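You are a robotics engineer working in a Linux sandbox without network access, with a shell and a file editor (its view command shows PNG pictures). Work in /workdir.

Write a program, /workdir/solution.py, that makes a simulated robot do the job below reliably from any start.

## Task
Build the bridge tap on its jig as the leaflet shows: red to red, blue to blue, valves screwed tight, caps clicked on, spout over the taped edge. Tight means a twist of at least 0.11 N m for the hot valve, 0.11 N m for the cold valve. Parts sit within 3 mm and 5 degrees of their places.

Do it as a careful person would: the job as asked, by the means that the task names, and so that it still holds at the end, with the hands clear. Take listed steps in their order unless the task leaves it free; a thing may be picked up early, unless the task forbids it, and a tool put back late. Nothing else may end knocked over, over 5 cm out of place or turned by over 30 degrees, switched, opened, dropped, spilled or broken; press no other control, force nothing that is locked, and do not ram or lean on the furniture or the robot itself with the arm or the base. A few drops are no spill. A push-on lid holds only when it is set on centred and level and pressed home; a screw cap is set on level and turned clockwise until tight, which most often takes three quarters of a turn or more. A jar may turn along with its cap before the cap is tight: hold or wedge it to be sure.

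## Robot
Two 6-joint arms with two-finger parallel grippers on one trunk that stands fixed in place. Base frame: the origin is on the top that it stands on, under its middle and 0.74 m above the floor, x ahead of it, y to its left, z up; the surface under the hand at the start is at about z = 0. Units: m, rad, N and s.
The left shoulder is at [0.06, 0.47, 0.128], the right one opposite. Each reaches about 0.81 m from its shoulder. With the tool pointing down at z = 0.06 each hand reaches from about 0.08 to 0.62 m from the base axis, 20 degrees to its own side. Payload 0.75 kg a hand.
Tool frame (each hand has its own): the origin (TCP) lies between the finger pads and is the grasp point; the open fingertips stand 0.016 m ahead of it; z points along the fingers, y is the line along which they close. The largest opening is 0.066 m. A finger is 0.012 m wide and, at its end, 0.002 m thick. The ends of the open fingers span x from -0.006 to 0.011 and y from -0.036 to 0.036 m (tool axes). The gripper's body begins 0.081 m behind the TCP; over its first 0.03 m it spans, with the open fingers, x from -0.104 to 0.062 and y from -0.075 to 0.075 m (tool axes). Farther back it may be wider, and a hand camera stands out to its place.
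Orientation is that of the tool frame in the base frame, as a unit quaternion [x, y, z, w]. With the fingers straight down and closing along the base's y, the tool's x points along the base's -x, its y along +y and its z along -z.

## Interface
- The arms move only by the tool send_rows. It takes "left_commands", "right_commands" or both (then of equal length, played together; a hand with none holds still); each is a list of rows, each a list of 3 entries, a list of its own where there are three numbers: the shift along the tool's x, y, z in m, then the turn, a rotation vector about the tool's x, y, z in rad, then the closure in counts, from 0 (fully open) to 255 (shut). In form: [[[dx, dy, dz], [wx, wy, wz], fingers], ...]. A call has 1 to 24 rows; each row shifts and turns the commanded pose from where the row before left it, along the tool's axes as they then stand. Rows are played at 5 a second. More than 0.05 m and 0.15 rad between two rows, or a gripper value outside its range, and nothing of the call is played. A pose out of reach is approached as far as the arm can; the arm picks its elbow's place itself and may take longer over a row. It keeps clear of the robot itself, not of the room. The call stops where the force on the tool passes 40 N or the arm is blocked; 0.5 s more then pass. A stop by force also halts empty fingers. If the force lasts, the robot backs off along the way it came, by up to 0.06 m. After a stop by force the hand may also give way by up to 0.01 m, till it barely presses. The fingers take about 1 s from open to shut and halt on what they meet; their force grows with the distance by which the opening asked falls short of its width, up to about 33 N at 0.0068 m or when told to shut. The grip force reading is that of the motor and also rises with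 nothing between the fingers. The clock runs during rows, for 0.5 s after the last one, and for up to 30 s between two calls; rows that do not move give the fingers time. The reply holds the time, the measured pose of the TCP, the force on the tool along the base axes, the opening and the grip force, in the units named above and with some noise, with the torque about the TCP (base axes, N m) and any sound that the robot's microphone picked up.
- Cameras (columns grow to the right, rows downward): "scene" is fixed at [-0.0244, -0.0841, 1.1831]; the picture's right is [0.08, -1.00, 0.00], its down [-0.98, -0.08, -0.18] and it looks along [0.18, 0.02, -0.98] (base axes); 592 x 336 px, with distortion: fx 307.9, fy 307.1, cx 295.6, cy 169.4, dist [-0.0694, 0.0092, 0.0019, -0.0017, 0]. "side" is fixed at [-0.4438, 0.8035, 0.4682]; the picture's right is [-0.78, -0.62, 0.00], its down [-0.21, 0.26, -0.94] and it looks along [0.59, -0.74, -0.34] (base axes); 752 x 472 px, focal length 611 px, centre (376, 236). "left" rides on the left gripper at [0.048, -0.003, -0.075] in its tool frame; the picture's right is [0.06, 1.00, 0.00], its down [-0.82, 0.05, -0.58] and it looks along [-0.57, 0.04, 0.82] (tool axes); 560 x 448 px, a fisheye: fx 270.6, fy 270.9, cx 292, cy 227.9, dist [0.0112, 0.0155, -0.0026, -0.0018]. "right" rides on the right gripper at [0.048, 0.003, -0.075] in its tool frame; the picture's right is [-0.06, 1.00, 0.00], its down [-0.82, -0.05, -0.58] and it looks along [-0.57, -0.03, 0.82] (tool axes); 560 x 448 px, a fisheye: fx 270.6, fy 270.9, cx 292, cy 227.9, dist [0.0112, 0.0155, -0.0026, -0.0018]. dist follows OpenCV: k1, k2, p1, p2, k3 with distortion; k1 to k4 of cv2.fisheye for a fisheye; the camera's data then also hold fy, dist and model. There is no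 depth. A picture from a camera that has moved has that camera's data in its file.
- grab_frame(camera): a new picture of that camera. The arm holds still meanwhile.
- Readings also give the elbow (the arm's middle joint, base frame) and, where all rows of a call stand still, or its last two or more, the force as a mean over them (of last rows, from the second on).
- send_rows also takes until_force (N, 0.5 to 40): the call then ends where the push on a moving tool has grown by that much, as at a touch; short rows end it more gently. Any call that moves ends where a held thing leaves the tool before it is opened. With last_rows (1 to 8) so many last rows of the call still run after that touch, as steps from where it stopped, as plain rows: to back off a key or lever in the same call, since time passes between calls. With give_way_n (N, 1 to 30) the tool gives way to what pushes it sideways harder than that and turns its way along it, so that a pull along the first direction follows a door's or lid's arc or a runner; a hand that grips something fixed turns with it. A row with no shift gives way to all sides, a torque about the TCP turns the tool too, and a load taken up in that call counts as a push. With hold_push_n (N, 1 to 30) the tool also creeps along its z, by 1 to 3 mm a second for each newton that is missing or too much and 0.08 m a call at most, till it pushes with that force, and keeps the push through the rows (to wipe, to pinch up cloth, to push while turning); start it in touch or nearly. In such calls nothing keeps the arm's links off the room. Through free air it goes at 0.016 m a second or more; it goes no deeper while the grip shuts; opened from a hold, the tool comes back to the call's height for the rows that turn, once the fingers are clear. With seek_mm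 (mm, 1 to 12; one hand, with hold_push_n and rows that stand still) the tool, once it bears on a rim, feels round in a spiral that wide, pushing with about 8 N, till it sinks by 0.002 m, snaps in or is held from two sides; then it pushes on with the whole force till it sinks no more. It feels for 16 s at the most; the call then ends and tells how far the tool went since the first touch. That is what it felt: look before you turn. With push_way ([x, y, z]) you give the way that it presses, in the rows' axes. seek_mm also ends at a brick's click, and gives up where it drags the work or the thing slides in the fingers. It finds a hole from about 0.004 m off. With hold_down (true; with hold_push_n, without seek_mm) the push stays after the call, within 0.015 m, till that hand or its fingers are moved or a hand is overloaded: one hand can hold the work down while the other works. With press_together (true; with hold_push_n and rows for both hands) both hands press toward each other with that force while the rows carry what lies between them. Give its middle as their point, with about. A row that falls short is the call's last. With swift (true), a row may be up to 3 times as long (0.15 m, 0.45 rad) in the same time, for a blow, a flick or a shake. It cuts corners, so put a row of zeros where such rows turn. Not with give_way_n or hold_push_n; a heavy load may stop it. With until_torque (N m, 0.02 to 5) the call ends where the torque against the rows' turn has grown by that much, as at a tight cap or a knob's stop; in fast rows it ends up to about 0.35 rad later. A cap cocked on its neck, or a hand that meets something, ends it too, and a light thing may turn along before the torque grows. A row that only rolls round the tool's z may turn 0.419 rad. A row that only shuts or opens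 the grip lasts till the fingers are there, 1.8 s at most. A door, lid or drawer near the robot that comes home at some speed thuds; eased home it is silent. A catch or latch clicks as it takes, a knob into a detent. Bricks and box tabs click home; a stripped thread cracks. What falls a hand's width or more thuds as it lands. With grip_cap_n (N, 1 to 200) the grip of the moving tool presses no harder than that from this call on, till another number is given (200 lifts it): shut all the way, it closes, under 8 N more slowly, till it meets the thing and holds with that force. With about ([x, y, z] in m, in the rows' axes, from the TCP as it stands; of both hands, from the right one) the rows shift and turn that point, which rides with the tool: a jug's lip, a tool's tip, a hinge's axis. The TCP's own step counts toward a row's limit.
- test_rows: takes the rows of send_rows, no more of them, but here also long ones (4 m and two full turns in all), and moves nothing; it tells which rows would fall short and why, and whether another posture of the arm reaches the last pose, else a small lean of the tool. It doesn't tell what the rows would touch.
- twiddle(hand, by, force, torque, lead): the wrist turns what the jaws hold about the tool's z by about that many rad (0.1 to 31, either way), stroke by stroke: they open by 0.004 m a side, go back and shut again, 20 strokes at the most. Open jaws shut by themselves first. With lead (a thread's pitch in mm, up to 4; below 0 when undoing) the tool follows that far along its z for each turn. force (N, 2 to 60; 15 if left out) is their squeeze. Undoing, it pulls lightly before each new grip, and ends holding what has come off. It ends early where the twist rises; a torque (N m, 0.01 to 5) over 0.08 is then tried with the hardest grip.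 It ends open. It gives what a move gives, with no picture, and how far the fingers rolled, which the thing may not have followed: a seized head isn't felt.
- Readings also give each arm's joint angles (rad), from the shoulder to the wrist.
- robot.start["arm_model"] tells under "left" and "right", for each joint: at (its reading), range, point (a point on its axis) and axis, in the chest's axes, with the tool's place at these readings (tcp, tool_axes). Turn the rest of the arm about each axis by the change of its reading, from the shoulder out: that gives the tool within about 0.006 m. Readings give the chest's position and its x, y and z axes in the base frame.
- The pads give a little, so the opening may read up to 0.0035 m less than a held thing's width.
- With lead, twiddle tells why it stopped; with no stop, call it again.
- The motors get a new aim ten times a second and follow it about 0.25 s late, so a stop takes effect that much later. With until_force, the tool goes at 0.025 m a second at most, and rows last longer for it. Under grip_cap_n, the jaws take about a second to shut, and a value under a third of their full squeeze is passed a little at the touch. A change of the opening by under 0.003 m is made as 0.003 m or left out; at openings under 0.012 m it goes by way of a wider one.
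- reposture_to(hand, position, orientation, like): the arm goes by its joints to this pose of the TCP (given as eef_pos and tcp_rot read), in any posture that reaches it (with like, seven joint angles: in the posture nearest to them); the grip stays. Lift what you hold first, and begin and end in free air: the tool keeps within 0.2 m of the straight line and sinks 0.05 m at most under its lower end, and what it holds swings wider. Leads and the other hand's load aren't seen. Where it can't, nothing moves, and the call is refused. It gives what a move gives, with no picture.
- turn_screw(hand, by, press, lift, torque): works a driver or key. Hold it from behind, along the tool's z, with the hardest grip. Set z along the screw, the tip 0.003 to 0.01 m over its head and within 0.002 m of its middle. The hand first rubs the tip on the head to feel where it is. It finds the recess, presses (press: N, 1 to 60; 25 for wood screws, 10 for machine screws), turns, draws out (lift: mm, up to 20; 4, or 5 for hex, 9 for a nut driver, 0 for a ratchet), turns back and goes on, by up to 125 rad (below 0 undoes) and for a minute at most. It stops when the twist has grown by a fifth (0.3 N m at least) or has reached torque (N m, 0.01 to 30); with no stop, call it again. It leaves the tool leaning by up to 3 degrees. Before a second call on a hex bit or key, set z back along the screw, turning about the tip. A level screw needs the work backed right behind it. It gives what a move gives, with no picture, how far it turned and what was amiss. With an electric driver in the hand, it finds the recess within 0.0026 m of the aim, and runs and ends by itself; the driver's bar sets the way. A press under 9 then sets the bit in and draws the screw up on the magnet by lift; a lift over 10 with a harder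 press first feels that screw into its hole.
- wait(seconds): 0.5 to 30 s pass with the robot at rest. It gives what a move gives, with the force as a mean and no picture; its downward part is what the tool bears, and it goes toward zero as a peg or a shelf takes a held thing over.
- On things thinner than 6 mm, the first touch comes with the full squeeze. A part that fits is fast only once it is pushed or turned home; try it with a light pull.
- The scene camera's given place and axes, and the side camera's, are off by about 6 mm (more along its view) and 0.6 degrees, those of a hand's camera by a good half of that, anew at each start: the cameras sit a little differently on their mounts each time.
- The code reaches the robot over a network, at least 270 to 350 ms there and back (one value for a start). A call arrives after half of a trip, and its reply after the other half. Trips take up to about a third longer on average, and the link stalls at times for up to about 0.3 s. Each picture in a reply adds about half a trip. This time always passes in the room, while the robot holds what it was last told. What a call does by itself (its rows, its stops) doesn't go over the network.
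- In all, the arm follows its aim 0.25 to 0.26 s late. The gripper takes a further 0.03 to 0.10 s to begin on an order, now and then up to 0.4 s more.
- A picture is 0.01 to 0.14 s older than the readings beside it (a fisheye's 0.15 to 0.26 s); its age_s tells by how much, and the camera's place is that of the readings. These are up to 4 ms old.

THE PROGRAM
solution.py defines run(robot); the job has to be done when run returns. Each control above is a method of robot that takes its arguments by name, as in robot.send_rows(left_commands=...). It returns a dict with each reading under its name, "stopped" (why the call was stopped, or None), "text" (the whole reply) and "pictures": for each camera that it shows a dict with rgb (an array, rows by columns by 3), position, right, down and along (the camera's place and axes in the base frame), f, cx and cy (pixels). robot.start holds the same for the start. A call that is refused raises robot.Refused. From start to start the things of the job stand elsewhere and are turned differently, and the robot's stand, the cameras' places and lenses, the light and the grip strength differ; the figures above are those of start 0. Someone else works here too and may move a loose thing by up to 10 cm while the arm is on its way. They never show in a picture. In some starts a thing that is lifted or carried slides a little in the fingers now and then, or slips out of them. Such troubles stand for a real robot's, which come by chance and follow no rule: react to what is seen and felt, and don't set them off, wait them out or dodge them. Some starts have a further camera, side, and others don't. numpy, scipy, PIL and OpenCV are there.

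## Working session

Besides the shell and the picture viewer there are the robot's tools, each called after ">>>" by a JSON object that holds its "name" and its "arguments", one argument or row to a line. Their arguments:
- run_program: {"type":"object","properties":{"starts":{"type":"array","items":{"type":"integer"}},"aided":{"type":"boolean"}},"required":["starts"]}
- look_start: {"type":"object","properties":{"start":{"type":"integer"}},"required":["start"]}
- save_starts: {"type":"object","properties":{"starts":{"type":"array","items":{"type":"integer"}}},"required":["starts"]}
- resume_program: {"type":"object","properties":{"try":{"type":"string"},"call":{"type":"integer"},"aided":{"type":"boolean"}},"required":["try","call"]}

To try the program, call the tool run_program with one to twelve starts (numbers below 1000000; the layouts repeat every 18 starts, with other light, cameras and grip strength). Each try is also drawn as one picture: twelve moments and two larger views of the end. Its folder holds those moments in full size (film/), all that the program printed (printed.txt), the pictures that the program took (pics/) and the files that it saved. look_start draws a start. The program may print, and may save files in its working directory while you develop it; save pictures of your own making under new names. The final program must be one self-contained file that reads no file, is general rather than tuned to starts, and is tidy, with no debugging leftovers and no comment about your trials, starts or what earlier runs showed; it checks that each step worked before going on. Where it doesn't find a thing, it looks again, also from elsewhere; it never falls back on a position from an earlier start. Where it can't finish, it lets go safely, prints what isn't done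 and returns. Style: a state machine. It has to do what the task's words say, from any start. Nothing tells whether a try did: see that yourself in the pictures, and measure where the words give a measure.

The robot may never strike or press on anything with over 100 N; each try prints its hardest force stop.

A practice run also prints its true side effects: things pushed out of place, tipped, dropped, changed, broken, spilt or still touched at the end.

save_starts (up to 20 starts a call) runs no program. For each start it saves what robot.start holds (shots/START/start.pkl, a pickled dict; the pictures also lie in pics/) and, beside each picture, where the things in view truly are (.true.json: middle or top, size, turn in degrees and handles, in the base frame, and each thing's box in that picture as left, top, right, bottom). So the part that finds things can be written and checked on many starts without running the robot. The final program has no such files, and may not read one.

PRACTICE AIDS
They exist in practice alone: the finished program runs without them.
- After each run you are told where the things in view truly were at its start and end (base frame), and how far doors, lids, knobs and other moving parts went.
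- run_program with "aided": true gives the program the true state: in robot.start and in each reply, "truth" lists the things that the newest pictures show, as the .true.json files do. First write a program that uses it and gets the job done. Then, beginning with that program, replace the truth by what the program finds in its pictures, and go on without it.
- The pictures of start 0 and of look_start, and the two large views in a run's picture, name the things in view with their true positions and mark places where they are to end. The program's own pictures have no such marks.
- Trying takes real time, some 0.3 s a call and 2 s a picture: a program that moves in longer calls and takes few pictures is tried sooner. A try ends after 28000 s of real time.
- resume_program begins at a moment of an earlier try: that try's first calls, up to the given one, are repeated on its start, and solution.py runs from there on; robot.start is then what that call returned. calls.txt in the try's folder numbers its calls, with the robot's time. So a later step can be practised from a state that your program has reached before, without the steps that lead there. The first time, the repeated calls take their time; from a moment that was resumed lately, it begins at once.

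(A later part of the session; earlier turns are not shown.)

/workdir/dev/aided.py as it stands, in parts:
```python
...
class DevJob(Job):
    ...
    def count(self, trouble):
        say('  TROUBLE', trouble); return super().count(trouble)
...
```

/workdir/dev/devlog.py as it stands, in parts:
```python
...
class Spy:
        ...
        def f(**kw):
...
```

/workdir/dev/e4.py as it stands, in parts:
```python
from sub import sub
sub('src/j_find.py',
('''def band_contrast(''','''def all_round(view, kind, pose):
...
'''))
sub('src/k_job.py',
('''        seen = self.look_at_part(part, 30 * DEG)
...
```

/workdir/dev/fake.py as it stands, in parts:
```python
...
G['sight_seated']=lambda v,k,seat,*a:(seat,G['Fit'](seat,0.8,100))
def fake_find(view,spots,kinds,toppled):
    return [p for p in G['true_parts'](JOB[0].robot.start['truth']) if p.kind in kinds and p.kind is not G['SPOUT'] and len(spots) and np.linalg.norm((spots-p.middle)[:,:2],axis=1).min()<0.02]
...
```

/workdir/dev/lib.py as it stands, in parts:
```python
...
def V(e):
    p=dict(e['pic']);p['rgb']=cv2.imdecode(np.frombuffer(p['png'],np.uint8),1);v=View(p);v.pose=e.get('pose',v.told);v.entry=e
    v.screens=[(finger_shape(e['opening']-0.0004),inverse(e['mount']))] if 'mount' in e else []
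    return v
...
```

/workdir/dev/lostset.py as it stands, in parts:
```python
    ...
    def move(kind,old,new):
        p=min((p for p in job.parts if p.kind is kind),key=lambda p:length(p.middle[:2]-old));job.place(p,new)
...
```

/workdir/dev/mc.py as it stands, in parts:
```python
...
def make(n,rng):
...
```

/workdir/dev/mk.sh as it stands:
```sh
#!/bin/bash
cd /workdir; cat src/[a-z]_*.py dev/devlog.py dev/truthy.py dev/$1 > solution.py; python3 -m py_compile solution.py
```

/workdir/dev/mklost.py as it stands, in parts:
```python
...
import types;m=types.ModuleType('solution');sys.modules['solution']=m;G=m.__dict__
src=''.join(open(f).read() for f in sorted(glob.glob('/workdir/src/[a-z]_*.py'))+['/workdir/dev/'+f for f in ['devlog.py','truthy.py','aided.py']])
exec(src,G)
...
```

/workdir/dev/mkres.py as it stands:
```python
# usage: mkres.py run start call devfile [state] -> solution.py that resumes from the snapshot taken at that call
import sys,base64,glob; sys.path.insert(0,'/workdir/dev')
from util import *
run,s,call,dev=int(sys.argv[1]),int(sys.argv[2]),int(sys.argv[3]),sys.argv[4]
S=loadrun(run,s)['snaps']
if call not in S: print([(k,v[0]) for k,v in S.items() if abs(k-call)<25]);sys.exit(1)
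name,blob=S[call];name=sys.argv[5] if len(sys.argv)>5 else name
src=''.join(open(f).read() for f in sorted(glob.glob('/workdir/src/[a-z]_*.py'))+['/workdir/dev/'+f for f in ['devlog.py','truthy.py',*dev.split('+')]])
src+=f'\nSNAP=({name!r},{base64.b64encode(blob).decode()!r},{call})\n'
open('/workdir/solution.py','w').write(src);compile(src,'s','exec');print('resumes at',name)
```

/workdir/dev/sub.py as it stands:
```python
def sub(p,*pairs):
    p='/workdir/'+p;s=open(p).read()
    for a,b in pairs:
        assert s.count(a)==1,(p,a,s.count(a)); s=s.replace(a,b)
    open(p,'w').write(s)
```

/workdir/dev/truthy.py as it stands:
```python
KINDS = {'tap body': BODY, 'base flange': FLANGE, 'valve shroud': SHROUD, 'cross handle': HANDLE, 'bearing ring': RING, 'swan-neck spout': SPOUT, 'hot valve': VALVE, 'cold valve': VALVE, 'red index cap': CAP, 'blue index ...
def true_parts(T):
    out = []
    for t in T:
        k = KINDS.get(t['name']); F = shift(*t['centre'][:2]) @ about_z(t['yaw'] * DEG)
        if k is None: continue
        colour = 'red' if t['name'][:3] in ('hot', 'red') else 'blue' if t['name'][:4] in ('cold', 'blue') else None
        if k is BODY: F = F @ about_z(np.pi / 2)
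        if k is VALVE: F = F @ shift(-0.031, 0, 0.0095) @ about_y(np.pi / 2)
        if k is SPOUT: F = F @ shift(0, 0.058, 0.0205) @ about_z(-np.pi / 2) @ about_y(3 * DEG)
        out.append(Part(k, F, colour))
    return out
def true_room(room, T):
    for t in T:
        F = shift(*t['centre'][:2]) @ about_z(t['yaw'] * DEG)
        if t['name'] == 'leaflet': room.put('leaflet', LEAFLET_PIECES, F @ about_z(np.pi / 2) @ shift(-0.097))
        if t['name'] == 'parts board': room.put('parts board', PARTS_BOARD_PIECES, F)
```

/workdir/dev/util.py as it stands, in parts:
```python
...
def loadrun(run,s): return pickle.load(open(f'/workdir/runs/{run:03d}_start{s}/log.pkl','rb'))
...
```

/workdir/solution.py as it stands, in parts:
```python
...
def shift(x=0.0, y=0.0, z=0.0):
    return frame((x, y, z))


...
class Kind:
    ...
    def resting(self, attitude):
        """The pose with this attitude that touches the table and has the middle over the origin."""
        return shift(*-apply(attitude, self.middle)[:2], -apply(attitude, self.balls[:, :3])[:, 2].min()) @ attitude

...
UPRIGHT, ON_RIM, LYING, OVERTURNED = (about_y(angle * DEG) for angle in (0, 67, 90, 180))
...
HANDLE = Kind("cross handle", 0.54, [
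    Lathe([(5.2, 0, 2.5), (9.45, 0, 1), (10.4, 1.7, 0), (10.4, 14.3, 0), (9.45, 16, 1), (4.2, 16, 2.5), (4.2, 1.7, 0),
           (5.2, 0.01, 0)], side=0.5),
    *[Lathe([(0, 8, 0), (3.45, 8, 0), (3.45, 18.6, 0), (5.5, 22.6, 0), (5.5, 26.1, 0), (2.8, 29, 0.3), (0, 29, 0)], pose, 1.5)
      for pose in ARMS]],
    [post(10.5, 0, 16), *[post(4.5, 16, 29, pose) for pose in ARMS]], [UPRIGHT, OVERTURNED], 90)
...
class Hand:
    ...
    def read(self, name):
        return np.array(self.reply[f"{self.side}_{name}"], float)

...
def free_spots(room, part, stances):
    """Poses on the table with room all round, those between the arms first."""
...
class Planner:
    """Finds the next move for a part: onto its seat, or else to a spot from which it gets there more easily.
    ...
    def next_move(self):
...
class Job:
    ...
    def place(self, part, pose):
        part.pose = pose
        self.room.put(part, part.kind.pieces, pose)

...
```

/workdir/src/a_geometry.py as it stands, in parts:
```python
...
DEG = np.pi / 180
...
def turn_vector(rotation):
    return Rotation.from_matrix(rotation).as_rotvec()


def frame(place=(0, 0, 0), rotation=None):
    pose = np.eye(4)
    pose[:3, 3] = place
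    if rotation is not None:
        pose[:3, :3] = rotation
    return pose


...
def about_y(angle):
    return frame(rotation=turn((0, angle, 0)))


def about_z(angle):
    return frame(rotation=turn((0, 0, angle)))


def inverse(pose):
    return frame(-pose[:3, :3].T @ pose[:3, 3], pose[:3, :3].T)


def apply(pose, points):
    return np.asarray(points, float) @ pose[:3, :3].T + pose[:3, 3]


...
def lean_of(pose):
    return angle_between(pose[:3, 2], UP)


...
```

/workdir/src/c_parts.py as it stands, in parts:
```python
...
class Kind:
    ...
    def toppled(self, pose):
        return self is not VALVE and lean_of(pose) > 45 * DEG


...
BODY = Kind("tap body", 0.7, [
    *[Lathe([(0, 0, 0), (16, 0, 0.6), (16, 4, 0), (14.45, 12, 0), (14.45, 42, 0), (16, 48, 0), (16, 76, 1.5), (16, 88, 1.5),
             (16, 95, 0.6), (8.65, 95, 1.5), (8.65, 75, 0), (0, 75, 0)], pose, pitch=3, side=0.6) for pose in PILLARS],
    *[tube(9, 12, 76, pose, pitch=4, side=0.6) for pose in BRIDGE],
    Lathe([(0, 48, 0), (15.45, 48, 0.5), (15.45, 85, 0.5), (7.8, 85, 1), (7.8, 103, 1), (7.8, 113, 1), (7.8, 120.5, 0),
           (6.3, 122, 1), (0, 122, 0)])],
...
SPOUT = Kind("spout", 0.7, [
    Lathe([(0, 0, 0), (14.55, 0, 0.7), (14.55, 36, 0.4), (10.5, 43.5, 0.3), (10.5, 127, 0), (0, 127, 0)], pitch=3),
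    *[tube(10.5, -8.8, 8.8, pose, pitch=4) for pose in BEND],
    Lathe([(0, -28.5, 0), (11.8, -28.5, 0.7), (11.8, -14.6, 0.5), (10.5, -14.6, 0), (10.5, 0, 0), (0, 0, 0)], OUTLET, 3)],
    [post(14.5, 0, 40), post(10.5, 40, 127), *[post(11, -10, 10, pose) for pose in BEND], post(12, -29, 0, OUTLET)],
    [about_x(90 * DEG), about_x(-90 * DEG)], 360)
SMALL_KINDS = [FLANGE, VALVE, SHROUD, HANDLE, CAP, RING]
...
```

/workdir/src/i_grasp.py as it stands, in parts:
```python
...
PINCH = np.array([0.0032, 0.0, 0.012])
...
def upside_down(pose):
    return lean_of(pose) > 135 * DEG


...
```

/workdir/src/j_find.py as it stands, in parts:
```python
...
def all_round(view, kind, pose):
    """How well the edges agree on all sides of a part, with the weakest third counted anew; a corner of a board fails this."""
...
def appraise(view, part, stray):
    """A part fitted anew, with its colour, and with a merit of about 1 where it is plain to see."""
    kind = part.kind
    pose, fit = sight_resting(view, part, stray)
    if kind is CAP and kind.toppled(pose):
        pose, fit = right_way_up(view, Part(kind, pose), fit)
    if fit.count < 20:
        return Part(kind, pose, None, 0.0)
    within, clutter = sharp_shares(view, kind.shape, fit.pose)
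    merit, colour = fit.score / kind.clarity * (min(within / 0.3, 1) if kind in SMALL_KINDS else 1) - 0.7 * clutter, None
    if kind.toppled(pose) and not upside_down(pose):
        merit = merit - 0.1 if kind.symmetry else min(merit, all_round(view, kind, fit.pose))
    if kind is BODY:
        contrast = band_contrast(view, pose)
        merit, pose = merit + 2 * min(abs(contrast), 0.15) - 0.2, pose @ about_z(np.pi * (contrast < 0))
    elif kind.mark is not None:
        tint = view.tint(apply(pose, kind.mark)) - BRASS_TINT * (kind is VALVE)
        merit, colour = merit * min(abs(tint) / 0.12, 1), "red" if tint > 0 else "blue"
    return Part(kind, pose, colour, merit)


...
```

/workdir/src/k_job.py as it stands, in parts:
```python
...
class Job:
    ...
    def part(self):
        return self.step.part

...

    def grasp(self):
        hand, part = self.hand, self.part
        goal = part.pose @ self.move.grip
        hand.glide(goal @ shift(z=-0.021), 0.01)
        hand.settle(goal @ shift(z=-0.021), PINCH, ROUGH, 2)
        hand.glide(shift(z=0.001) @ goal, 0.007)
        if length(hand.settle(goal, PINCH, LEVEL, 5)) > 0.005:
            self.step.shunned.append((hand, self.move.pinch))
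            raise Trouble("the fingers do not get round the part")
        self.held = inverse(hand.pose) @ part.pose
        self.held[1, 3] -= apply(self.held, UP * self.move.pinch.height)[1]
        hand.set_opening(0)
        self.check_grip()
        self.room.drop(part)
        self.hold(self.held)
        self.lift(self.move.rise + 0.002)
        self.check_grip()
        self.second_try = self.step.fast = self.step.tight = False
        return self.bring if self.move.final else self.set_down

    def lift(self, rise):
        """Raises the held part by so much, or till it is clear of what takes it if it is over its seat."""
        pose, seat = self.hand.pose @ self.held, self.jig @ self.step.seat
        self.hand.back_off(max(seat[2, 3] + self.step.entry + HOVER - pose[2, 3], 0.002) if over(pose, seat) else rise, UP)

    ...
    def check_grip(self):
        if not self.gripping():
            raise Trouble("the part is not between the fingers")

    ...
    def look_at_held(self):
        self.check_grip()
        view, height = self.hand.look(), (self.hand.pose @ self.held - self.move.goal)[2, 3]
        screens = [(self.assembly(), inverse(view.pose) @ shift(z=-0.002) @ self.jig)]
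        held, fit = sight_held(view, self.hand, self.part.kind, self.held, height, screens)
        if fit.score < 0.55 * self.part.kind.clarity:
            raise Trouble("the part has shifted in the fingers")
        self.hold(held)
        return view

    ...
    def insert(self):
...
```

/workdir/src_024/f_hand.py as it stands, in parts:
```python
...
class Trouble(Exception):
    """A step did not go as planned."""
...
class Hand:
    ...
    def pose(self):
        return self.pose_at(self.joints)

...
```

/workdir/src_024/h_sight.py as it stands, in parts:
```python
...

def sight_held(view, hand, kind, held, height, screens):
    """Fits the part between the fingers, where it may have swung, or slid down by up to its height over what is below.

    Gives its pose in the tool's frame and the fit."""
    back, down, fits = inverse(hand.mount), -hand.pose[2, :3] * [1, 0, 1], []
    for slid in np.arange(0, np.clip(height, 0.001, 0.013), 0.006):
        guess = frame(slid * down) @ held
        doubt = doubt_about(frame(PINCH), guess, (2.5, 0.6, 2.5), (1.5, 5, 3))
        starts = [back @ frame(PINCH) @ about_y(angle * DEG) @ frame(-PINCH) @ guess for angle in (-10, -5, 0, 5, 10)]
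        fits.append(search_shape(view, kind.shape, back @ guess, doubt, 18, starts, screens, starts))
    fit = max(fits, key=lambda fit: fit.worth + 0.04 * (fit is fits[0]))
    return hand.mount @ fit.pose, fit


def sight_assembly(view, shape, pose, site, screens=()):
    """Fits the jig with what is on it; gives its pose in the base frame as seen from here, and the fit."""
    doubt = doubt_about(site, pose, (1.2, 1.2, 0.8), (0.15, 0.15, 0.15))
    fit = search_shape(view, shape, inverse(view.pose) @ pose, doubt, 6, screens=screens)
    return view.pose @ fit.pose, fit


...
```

View /workdir/my/a.png

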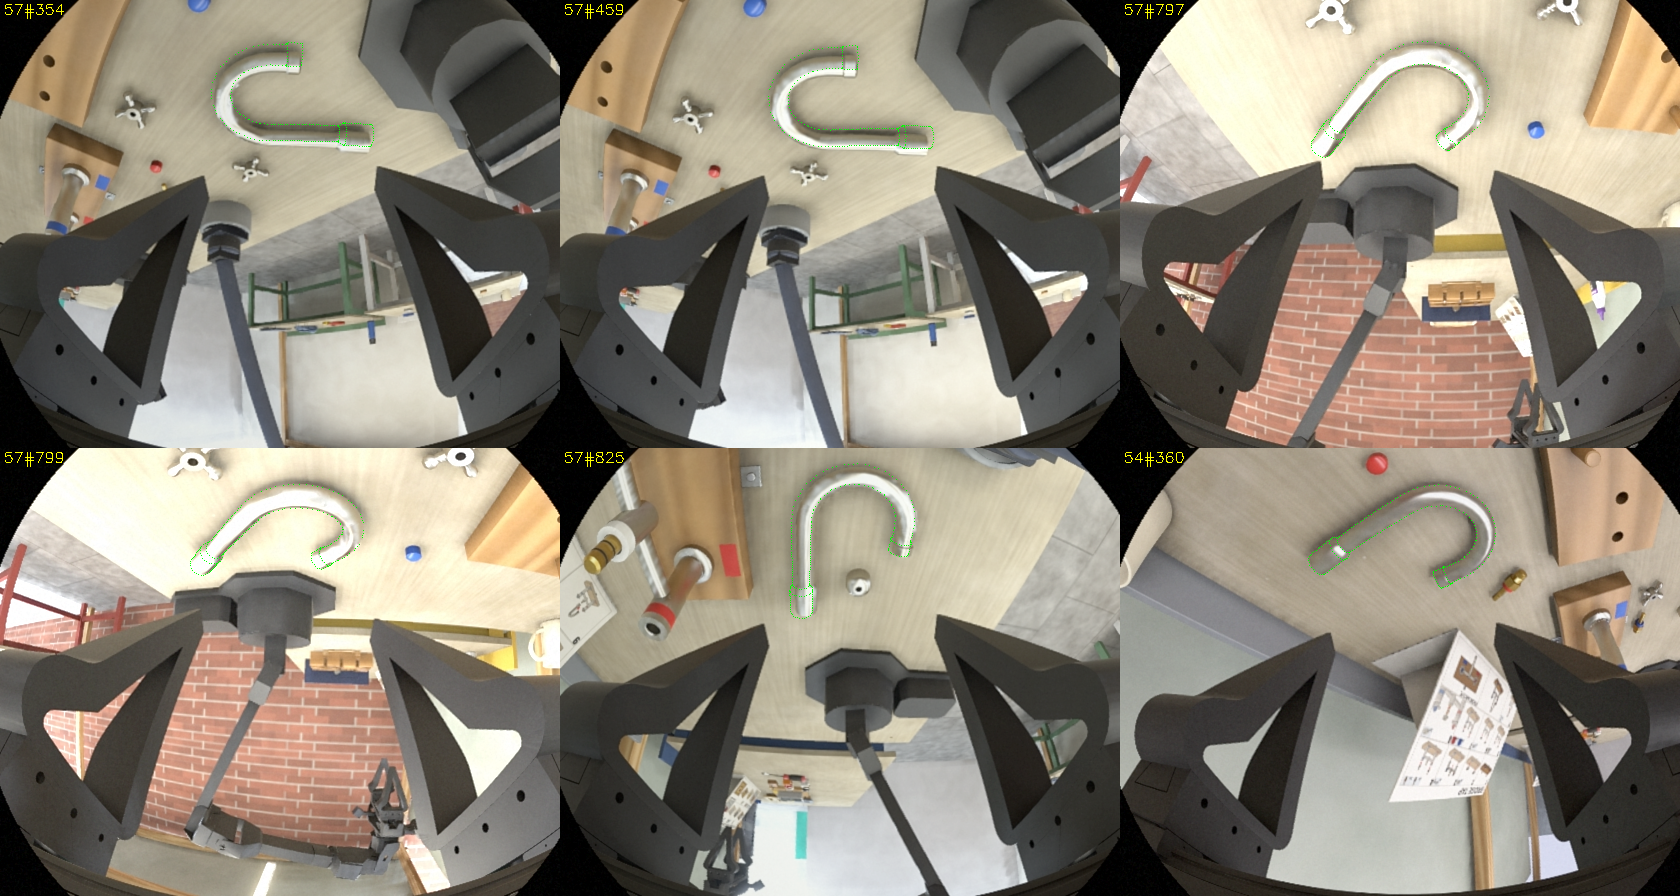

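```bash
cd /workdir && cat > /tmp/e5.py <<'EOF'
import sys; sys.path.insert(0,'/workdir/dev')
from sub import sub
sub('src/j_find.py',
("""    merit, colour = fit.score / kind.clarity * (min(within / 0.3, 1) if kind in SMALL_KINDS else 1) - 0.7 * clutter, None
    if kind.toppled(pose) and not upside_down(pose):
        merit = merit - 0.1 if kind.symmetry else min(merit, all_round(view, kind, fit.pose))
""","""    merit, colour = fit.score / kind.clarity - 0.7 * clutter * (kind is not SPOUT), None
    if kind in SMALL_KINDS:
        merit *= min(within / 0.3, 1)
        if kind.toppled(pose) and not upside_down(pose):
            merit = merit - 0.1 if kind.symmetry else min(merit, all_round(view, kind, fit.pose))
"""))
sub('src/h_sight.py',
('''def sight_held(view, hand, kind, held, height, screens):
''','''def swung(held, angle):
    """A part's pose in the tool's frame after it has swung between the pads by so many degrees."""
    return frame(PINCH) @ about_y(angle * DEG) @ frame(-PINCH) @ held


def sight_held(view, hand, kind, held, height, screens):
'''),
("starts = [back @ frame(PINCH) @ about_y(angle * DEG) @ frame(-PINCH) @ guess for angle in (-10, -5, 0, 5, 10)]",
 "starts = [back @ swung(guess, angle) for angle in (-10, -5, 0, 5, 10)]"))
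EOF
python3 /tmp/e5.py; grep -n "swung" src/*.py | head; cd dev; cat > v5.py <<'EOF'
from lib import *
from types import SimpleNamespace as NS
for s,ns in ((62,(195,198,229,260,293,322)),(54,(207,242)),(57,(221,))):
    L=loadrun(28,s)['log']
    for e in L:
        if e['kind']=='pic' and e['n'] in ns:
            v=V(e);F=[f for f in e['fits'] if f['name']=='tap body'];held=e['mount']@F[0]['guess']
            hand=NS(mount=e['mount'],pose=v.pose@inverse(e['mount']));t=time.time();out=[]
            for a in range(-60,61,15):
                h,fit=sight_held(v,hand,BODY,swung(held,a),0,[]);out.append((fit.score,a,h))
            b=max(out,key=lambda o:o[0]);T=[t for t in e['truth'] if t['name']=='tap body'][0]
            print(s,e['n'],' '.join('%.2f'%o[0] for o in out),'best',b[1],'rot tool',turn_vector(b[2][:3,:3]@held[:3,:3].T)/DEG,'own',turn_vector(held[:3,:3].T@b[2][:3,:3])/DEG,'pinch',apply(inverse(b[2]),PINCH)*1e3,'lean',round(lean_of(hand.pose@b[2])/DEG),T['tilt'],'%.1fs'%(time.time()-t))
EOF
OMP_NUM_THREADS=1 python3 v5.py
```

```text
src/d_vision.py:181:    """Slides a shape's outline over the picture; gives the best scores, each with the pose swung to that place."""
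src/h_sight.py:39:def swung(held, angle):
src/h_sight.py:40:    """A part's pose in the tool's frame after it has swung between the pads by so many degrees."""
src/h_sight.py:45:    """Fits the part between the fingers, where it may have swung, or slid down by up to its height over what is below.
src/h_sight.py:52:        starts = [back @ swung(guess, angle) for angle in (-10, -5, 0, 5, 10)]
src/j_find.py:15:        for score, swung in slide_shape(view, shape, back @ pose, reach * view.focal[0] / length(old), 1, screens):
src/j_find.py:16:            new = apply(view.pose @ swung, middle) - eye
62 195 0.16 0.18 0.19 0.15 0.16 0.16 0.12 0.11 0.12 best -30 rot tool [  1.986 -40.758   0.01 ] own [  9.083 -39.755  -1.48 ] pinch [-1.901 -1.034 81.044] lean 51 68 1.9s
62 198 0.12 0.17 0.17 0.24 0.15 0.15 0.14 0.12 0.12 best -15 rot tool [  0.113 -16.27   -0.846] own [  3.606 -15.88    0.498] pinch [-6.081 -1.547 77.404] lean 74 70 1.7s
62 229 0.25 0.29 0.18 0.17 0.16 0.15 0.17 0.15 0.16 best -45 rot tool [ -1.139 -46.738  -0.654] own [-0.556 46.748  0.739] pinch [ 0.521  0.344 81.116] lean 46 46 1.7s
62 260 0.21 0.31 0.31 0.21 0.19 0.18 0.18 0.17 0.16 best -45 rot tool [ -1.33  -33.159  -0.076] own [-1.172 33.163  0.38 ] pinch [ 0.339  0.294 78.419] lean 32 32 1.8s
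62 293 0.17 0.23 0.31 0.30 0.19 0.21 0.21 0.21 0.17 best -30 rot tool [  0.897 -27.665  -0.154] own [ 0.998 27.662 -0.008] pinch [ 0.756  0.374 78.35 ] lean 27 27 2.0s
62 322 0.21 0.30 0.23 0.16 0.15 0.16 0.17 0.15 0.15 best -45 rot tool [ -1.602 -42.457   0.571] own [-2.036 42.441 -0.356] pinch [ 0.403  0.3   81.245] lean 42 41 1.9s
54 207 0.20 0.40 0.69 0.70 0.19 0.18 0.16 0.15 0.16 best -15 rot tool [ -1.168 -25.852  -0.13 ] own [  0.584 -25.858   0.837] pinch [-0.858 -0.071 79.178] lean 64 64 1.7s
54 242 0.18 0.29 0.72 0.72 0.21 0.21 0.19 0.19 0.14 best -15 rot tool [  1.763 -23.718   1.644] own [ 6.063 22.907 -2.621] pinch [-0.024  0.064 79.817] lean 22 22 2.0s
57 221 0.26 0.29 0.16 0.15 0.19 0.19 0.18 0.15 0.16 best -45 rot tool [ -0.246 -46.659  -0.328] own [ 0.245 46.658  0.442] pinch [ 0.589  0.103 79.491] lean 46 46 2.1s
```

```bash
cd /workdir/dev && sed -i 's/for a in range(-60,61,15):/for a,b in [(a,b) for a in range(-45,1,15) for b in range(-24,25,8)]:/; s/swung(held,a),0,\[\]);out.append((fit.score,a,h))/swung(held,a)@about_z(b*DEG),0,[]);out.append((fit.score,(a,b),h))/; s/for o in out),.best./for o in sorted(out,key=lambda o:-o[0])[:6]),"best"/' v5.py && OMP_NUM_THREADS=1 python3 v5.py
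```

```text
62 195 0.26 0.24 0.24 0.21 0.20 0.20 best (-30, 8) rot tool [ -0.368 -19.733  -6.105] own [  1.615 -20.021   4.829] pinch [-2.605  1.363 79.462] lean 71 68 5.0s
62 198 0.26 0.25 0.24 0.23 0.22 0.22 best (-30, -24) rot tool [ 14.248 -30.555  22.84 ] own [ 11.415 -28.436 -26.82 ] pinch [-2.167 -2.364 80.802] lean 60 70 5.6s
62 229 0.74 0.57 0.39 0.35 0.34 0.34 best (-45, -8) rot tool [  3.406 -46.37    7.92 ] own [-4.408 46.244 -8.162] pinch [ 0.605  0.485 81.418] lean 46 46 6.0s
62 260 0.73 0.73 0.40 0.40 0.36 0.36 best (-45, -8) rot tool [  3.813 -32.604   7.339] own [-3.665 32.396 -8.276] pinch [ 0.763  0.498 79.015] lean 32 32 5.8s
62 293 0.71 0.71 0.71 0.40 0.39 0.38 best (-15, 8) rot tool [ -3.794 -27.299  -6.568] own [ 2.888 27.113  7.7  ] pinch [ 1.042  0.23  78.556] lean 27 27 5.6s
62 322 0.74 0.74 0.40 0.38 0.35 0.35 best (-30, -8) rot tool [  2.673 -42.014   8.224] own [-5.243 41.717 -8.495] pinch [ 0.632  0.482 81.808] lean 41 41 5.0s
54 207 0.70 0.69 0.40 0.36 0.36 0.34 best (-15, 0) rot tool [ -1.168 -25.852  -0.13 ] own [  0.584 -25.858   0.837] pinch [-0.858 -0.071 79.178] lean 64 64 4.9s
54 242 0.72 0.72 0.45 0.45 0.41 0.41 best (-15, 0) rot tool [  1.763 -23.718   1.644] own [ 6.063 22.907 -2.621] pinch [-0.024  0.064 79.817] lean 22 22 5.1s
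57 221 0.66 0.33 0.33 0.32 0.32 0.31 best (-45, 8) rot tool [ -3.475 -46.263  -8.43 ] own [ 3.697 46.242  8.45 ] pinch [ 0.961 -0.055 80.385] lean 46 46 5.8s
```

```bash
cd /workdir && cat > /tmp/e6.py <<'EOF'
import sys; sys.path.insert(0,'/workdir/dev')
from sub import sub
sub('src/j_find.py',("for score, swung in slide_shape","for score, slid in slide_shape"),("apply(view.pose @ swung, middle)","apply(view.pose @ slid, middle)"))
sub('src/h_sight.py',
('''def sight_assembly(''','''def sight_swung(view, hand, kind, held, screens):
    """Fits a heavy part that may have swung far between the pads, and rolled a little."""
    guesses = [swung(held, angle) @ about_z(roll * DEG) for angle in range(-60, 61, 15) for roll in range(-16, 17, 8)]
    return max((sight_held(view, hand, kind, guess, 0, screens) for guess in guesses), key=lambda sighting: sighting[1].score)


def sight_assembly('''))
sub('src/k_job.py',
("""        if fit.score < 0.55 * self.part.kind.clarity:
            raise Trouble("the part has shifted""","""        if self.part.kind is BODY and fit.score < 0.7 * BODY.clarity:
            held, fit = sight_swung(view, self.hand, BODY, self.held, screens)
        if fit.score < 0.55 * self.part.kind.clarity:
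            raise Trouble("the part has shifted"""),
("""        self.lift(self.move.rise + 0.002)
        self.check_grip()
""","""        self.lift(self.move.rise + 0.002)
        self.check_grip()
        if part.kind is BODY and BODY.toppled(part.pose):
            self.lift(0.05)
            self.look_at_held()
"""),
("""    def grasp(self):
""",'''    def grasp(self):
        """Takes the part and lifts it. A body that lay on its side swings down as it comes off the table."""
'''))
EOF
python3 /tmp/e6.py; cd dev; python3 - <<'EOF'
from util import *
import glob
for s in (90,91,93,95,97,98,101,102,103,104,106,107):
    L=loadrun(23,s)['log']
    print(s,[round(max(f['score'] for f in e['fits'] if f['name']=='tap body'),2) for e in L if e['kind']=='pic' and e['tag'].split(':')[0] in ('align','enter','insert','set_down') and any(f['name']=='tap body' for f in e['fits'])],end='; ')
EOF
grep -n "LAYING\|^\[.*plan:tap" ../runs/028_start62/trace.txt | head -4;  grep -n "^\[.*\(plan\|examine\):tap" ../runs/028_start57/trace.txt | head -4
```

```text
90 [0.68, 0.7, 0.66]; 91 [0.67, 0.54, 0.69]; 93 [0.75, 0.73, 0.71]; 95 [0.69, 0.72, 0.7]; 97 [0.72, 0.75, 0.72]; 98 [0.73, 0.76, 0.76]; 101 [0.7, 0.68, 0.67]; 102 [0.75, 0.57, 0.7]; 103 [0.72, 0.72, 0.68]; 104 [0.65, 0.71, 0.68]; 106 [0.74, 0.69, 0.67]; 107 [0.72, 0.7, 0.71]; 150:[181 t=483] plan:tap body
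151:  LAYING [353.1 358.1  16. ] [-0.7 -0.7  0. ]
180:[213 t=574] plan:tap body
204:[245 t=653] plan:tap body
157:[180 t=480] plan:tap body
184:[201 t=533] examine:tap body
192:[206 t=542] examine:tap body
196:[208 t=558] plan:tap body
```

```bash
cd /workdir && cat dev/aided.py dev/topple3.py > dev/aided3.py && python3 dev/mkres.py 28 62 213 aided3.py
```

```text
resumes at approach
```

>>> {"name": "resume_program", "arguments": {
  "try": "028_start62",
  "call": 213,
  "aided": true
}}

```text
start 62: the program ran to its end; ended at 941 s after 145 calls; force stops 0; side effects: none; picture: runs/029_start62/film.png
truly, at the start (base frame, m): tap body middle [0.405, 0.318, 0.061], turned 81.0 degrees; base flange middle [0.304, 0.253, 0.008], turned 159.0 degrees; valve shroud middle [0.128, 0.035, 0.012], turned -178.0 degrees; cross handle middle [0.138, -0.222, 0.008], turned 78.0 degrees; base flange middle [0.146, 0.142, 0.008], turned -101.0 degrees; valve shroud middle [0.146, -0.026, 0.012], turned -153.0 degrees; cross handle middle [0.03, -0.264, 0.008], turned -163.0 degrees; bearing ring middle [0.123, -0.099, 0.005], turned 92.0 degrees; swan-neck spout middle [0.378, -0.392, 0.116], turned -89.0 degrees; hot valve middle [0.211, -0.092, 0.01], turned -98.0 degrees; red index cap middle [0.337, -0.195, 0.007], turned 11.0 degrees; cold valve middle [0.441, -0.172, 0.01], turned -136.0 degrees; blue index cap middle [0.207, -0.22, 0.007], turned 144.0 degrees; leaflet middle [0.594, -0.005, 0.133], turned -90.0 degrees; parts board middle [0.395, -0.337, 0.025], turned -89.0 degrees
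truly, at the end (base frame, m): tap body middle [0.29, 0.0, 0.107], turned -90.0 degrees; base flange middle [0.29, 0.09, 0.038], turned 145.0 degrees; valve shroud middle [0.128, 0.035, 0.012], turned -178.0 degrees; cross handle middle [0.138, -0.222, 0.008], turned 78.0 degrees; base flange middle [0.29, -0.09, 0.038], turned -113.0 degrees; valve shroud middle [0.146, -0.026, 0.012], turned -153.0 degrees; cross handle middle [0.03, -0.264, 0.008], turned -163.0 degrees; bearing ring middle [0.29, 0.0, 0.136], turned 77.0 degrees; swan-neck spout middle [0.233, 0.0, 0.235], turned -90.0 degrees; hot valve middle [0.211, -0.092, 0.01], turned -98.0 degrees; red index cap middle [0.337, -0.195, 0.007], turned 11.0 degrees; cold valve middle [0.441, -0.172, 0.01], turned -136.0 degrees; blue index cap middle [0.207, -0.22, 0.007], turned 144.0 degrees; parts board middle [0.395, -0.337, 0.025], turned -89.0 degrees
```

```bash
cd /workdir && grep "SEEN\|TROUBLE\|LAY\|CHECK\|^\[.*\(overview\|examine\|plan\|set_down\)\|price\|stopped" runs/029_start62/trace.txt | cut -c1-170 | head -50
```

```text
[224 t=593] set_down:tap body
[233 t=630] overview:tap body
  #236 SEEN tap body None [ 98.3 174.3  61.1] lean 0 merit 0.98 kept  true 4 mm tap body tilt 0
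  #236 SEEN tap body None [38.7  3.4 61. ] lean 0 merit 0.54 ignored  FALSE
[236 t=640] examine:tap body
  #240 SEEN tap body None [ 98.5 175.2  60.7] lean 0 merit 1.12 kept sure true 3 mm tap body tilt 0
[240 t=667] plan:tap body
  left tilt 20 price 0.8 final True w 31+15
  CHECK seen [ 0.3  0.2 -0.3  0.1 -0.2 -0. ] tick_off TRUTH tap body [290.   0. 107.] [0.046, 0.168] yaw -90.0 tilt 0
[267 t=714] plan:bearing ring
  right tilt 10 price 0.2 final True w 31+15
  CHECK seen [ 0.  -0.2  0.   0.3  0.1 -0. ] tick_off TRUTH bearing ring [290.   0. 136.] [0.131, 0.14] yaw 77.0 tilt 0
[295 t=769] plan:spout
  LAYING [ 45.8 307.   14.5] [ 0. -1.  0.]
  right tilt 55f price 1.2 final False w 21+15
[307 t=797] set_down:spout
[317 t=824] overview:spout
  #320 SEEN spout None [ 391.2 -360.3  116.6] lean 5 merit 0.27 kept  FALSE
  #320 SEEN spout None [111.6 211.9  14.5] lean 90 merit 0.81 kept  true 10 mm swan-neck spout tilt 91
  #320 SEEN spout None [ 645.4 -118.    14.5] lean 90 merit 0.64 ignored  FALSE
  #320 SEEN spout None [555.9 111.1  14.1] lean 90 merit 0.62 kept  FALSE
[320 t=834] examine:spout
  #324 SEEN spout None [106.2 204.2  12.3] lean 90 merit 0.66 kept sure true 6 mm swan-neck spout tilt 91
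[324 t=869] plan:spout
  right tilt 65f price 1.3 final True w 21+15
  CHECK seen [ 0.2 -0.1 -4.4  0.4  1.4 -0.4] tick_off TRUTH swan-neck spout [233.   0. 235.] [0.136, 0.333] yaw -90.0 tilt 2
```

```bash
cd /workdir && sed -i 's/def fake_find(view,spots,kinds,toppled):/def fake_find(view,spots,kinds,toppled,*a):/' dev/fake.py && dev/mk.sh aided.py && (cd dev && OMP_NUM_THREADS=1 python3 fake.py 5 2>&1 | tail -3); cat src/[a-z]_*.py > solution.py; python3 - <<'EOF'
import ast,re,collections
s=open('/workdir/solution.py').read();t=ast.parse(s)
names=set()
for n in ast.walk(t):
    if isinstance(n,(ast.FunctionDef,ast.ClassDef)): names.add(n.name)
    if isinstance(n,ast.Name) and isinstance(n.ctx,ast.Store): names.add(n.id)
    if isinstance(n,ast.Attribute) and isinstance(n.ctx,ast.Store): names.add(n.attr)
    if isinstance(n,ast.arg): names.add(n.arg)
print('once:',[n for n in names if len(re.findall(r'\b'+n+r'\b',s))==1])
print('lines',s.count('\n'),'longest',sorted(map(len,s.split('\n')))[-5:])
EOF
python3 -m pyflakes solution.py 2>&1 | head; grep -n "open(\|import \|truth" solution.py; sed -n '/^class Planner/,/^def plan_descent/p' solution.py
```

```text
cpu 34
once: []
lines 2266 longest [130, 130, 130, 130, 133]
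python3.13: No module named pyflakes
6:from functools import cached_property
7:from types import SimpleNamespace
9:import cv2
10:import numpy as np
11:from scipy.spatial import ConvexHull
12:from scipy.spatial.transform import Rotation
1473:def in_the_open(room, points, eyes, without):
1492:              + 3 * ~in_the_open(hand.room, point, eyes[good], without))
1503:    clear[clear] = in_the_open(room, spots[clear] + 0.01 * UP, eye, without)
class Planner:
    """Finds the next move for a part: onto its seat, or else to a spot from which it gets there more easily.

    A part that is hemmed in, or lies the wrong way round, is first fetched into the open as it lies.
    Tables hold the prices by hand and pinch; the shunned pairs of these have failed before."""

    def __init__(self, hands, part, seat, entry, hosts, shunned):
        self.hands, self.part, self.seat, self.shunned, self.righting = hands, part, seat, shunned, {}
        self.near = hosts if over(part.pose, seat) else ()
        pinches = PINCHES[part.kind] + RAISING_PINCHES.get(part.kind, []) * part.kind.toppled(part.pose)
        self.seating = {(hand, pinch): grasp_prices(hand, part, pinch, seat, entry + 0.03, hosts) + pinch.seating
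                        for hand in hands for pinch in pinches if np.isfinite(pinch.seating)}

    def taking(self, pinches, rise):
        return {(hand, pinch): grasp_prices(hand, self.part, pinch, self.part.pose, rise, self.near)
                + SHUN_PRICE * self.shunned.count((hand, pinch)) for hand in self.hands for pinch in pinches}

    def onto_seat(self, table):
        return cheapest([NO_MOVE, *(Move(self.part.kind, *way, table[way], self.seating[way], self.seat, final=True)
                                    for way in self.seating if way in table)])

    def onward(self, spot):
        """The price of going on from a spot; a part on its rim tips upright there."""
        kind = self.part.kind
        spot = shift(*spot[:2, 3]) if kind in (FLANGE, HANDLE) and not upside_down(spot) and kind.toppled(spot) else spot
        there = {(hand, pinch): grasp_prices(hand, self.part, pinch, spot)
                 for hand in self.hands for pinch in useful_pinches(kind, spot)}
        if kind is SPOUT or not kind.toppled(spot):
            return self.onto_seat(there).price
        for hand, pinch in there.keys() - self.righting.keys():
            goals = free_spots(hand.room, self.part, better_stances(kind, spot))[:400:7] or [spot]
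            self.righting[hand, pinch] = np.min([grasp_prices(hand, self.part, pinch, goal) for goal in goals], axis=0)
        return min(Move(kind, *way, there[way], self.righting[way], spot).price for way in there) + lowest(self.seating)

    def by_way_of(self, stances, pinches, rise, best):
        """The best move so far, or a cheaper one that sets the part down on a free spot."""
        part, taking = self.part, self.taking(pinches, rise)
        least = RELAY_PRICE + lowest(taking) + lowest(self.seating)
        ways = [way for way, prices in taking.items() if lowest({way: prices}) < lowest(taking) + 8]
        for count, spot in enumerate(free_spots(self.hands[0].room, part, stances)[:400] if best.price > least + 1 else ()):
            move = cheapest(Move(part.kind, hand, pinch, taking[hand, pinch], grasp_prices(hand, part, pinch, spot), spot, rise)
                            for hand, pinch in ways)
            move.price += RELAY_PRICE
            if move.price < best.price:
                move.price += min(self.onward(spot), DEAD_END_PRICE)
                best = cheapest([best, move])
            if best.price < least + 1.5 + 0.03 * count:
                break
        return best

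    def next_move(self):
        part, kind = self.part, self.part.kind
        useful = useful_pinches(kind, part.pose)
        best = self.onto_seat(self.taking(useful, LIFT))
        best = self.by_way_of(better_stances(kind, part.pose), useful, LIFT, best)
        best = self.by_way_of(like_stances(kind, part.pose), FETCHING_PINCHES.get(kind, []), LOW_LIFT, best)
        if best is NO_MOVE:
            raise Trouble(f"no hand can bring the {kind.name} to its place")
        return best


def plan_descent(hands, place, opening, point=np.zeros(3), tilts=(0,)):
```

```bash
cd /workdir/dev && cat > v6.py <<'EOF'
from mc import *
job=make(3,np.random.default_rng(0))
p=next(p for p in job.parts if p.kind is HANDLE)
print(free_spots(job.room,p,[]))
job.place(p,shift(*p.pose[:2,3])@HANDLE.resting(ON_RIM));st=job.steps[7]
try: m=Planner(job.hands,p,job.jig@st.seat,st.entry,['jig'],[]).next_move();print(m.price,m.final)
except Trouble as t: print(t)
EOF
OMP_NUM_THREADS=1 python3 v6.py 2>&1 | tail -5; cd ..; cat src/[a-z]_*.py > solution.py; python3 -m py_compile solution.py; cp solution.py solution_030.py; cp -r src src_030
```

```text
[]
14.249682324454078 False
```

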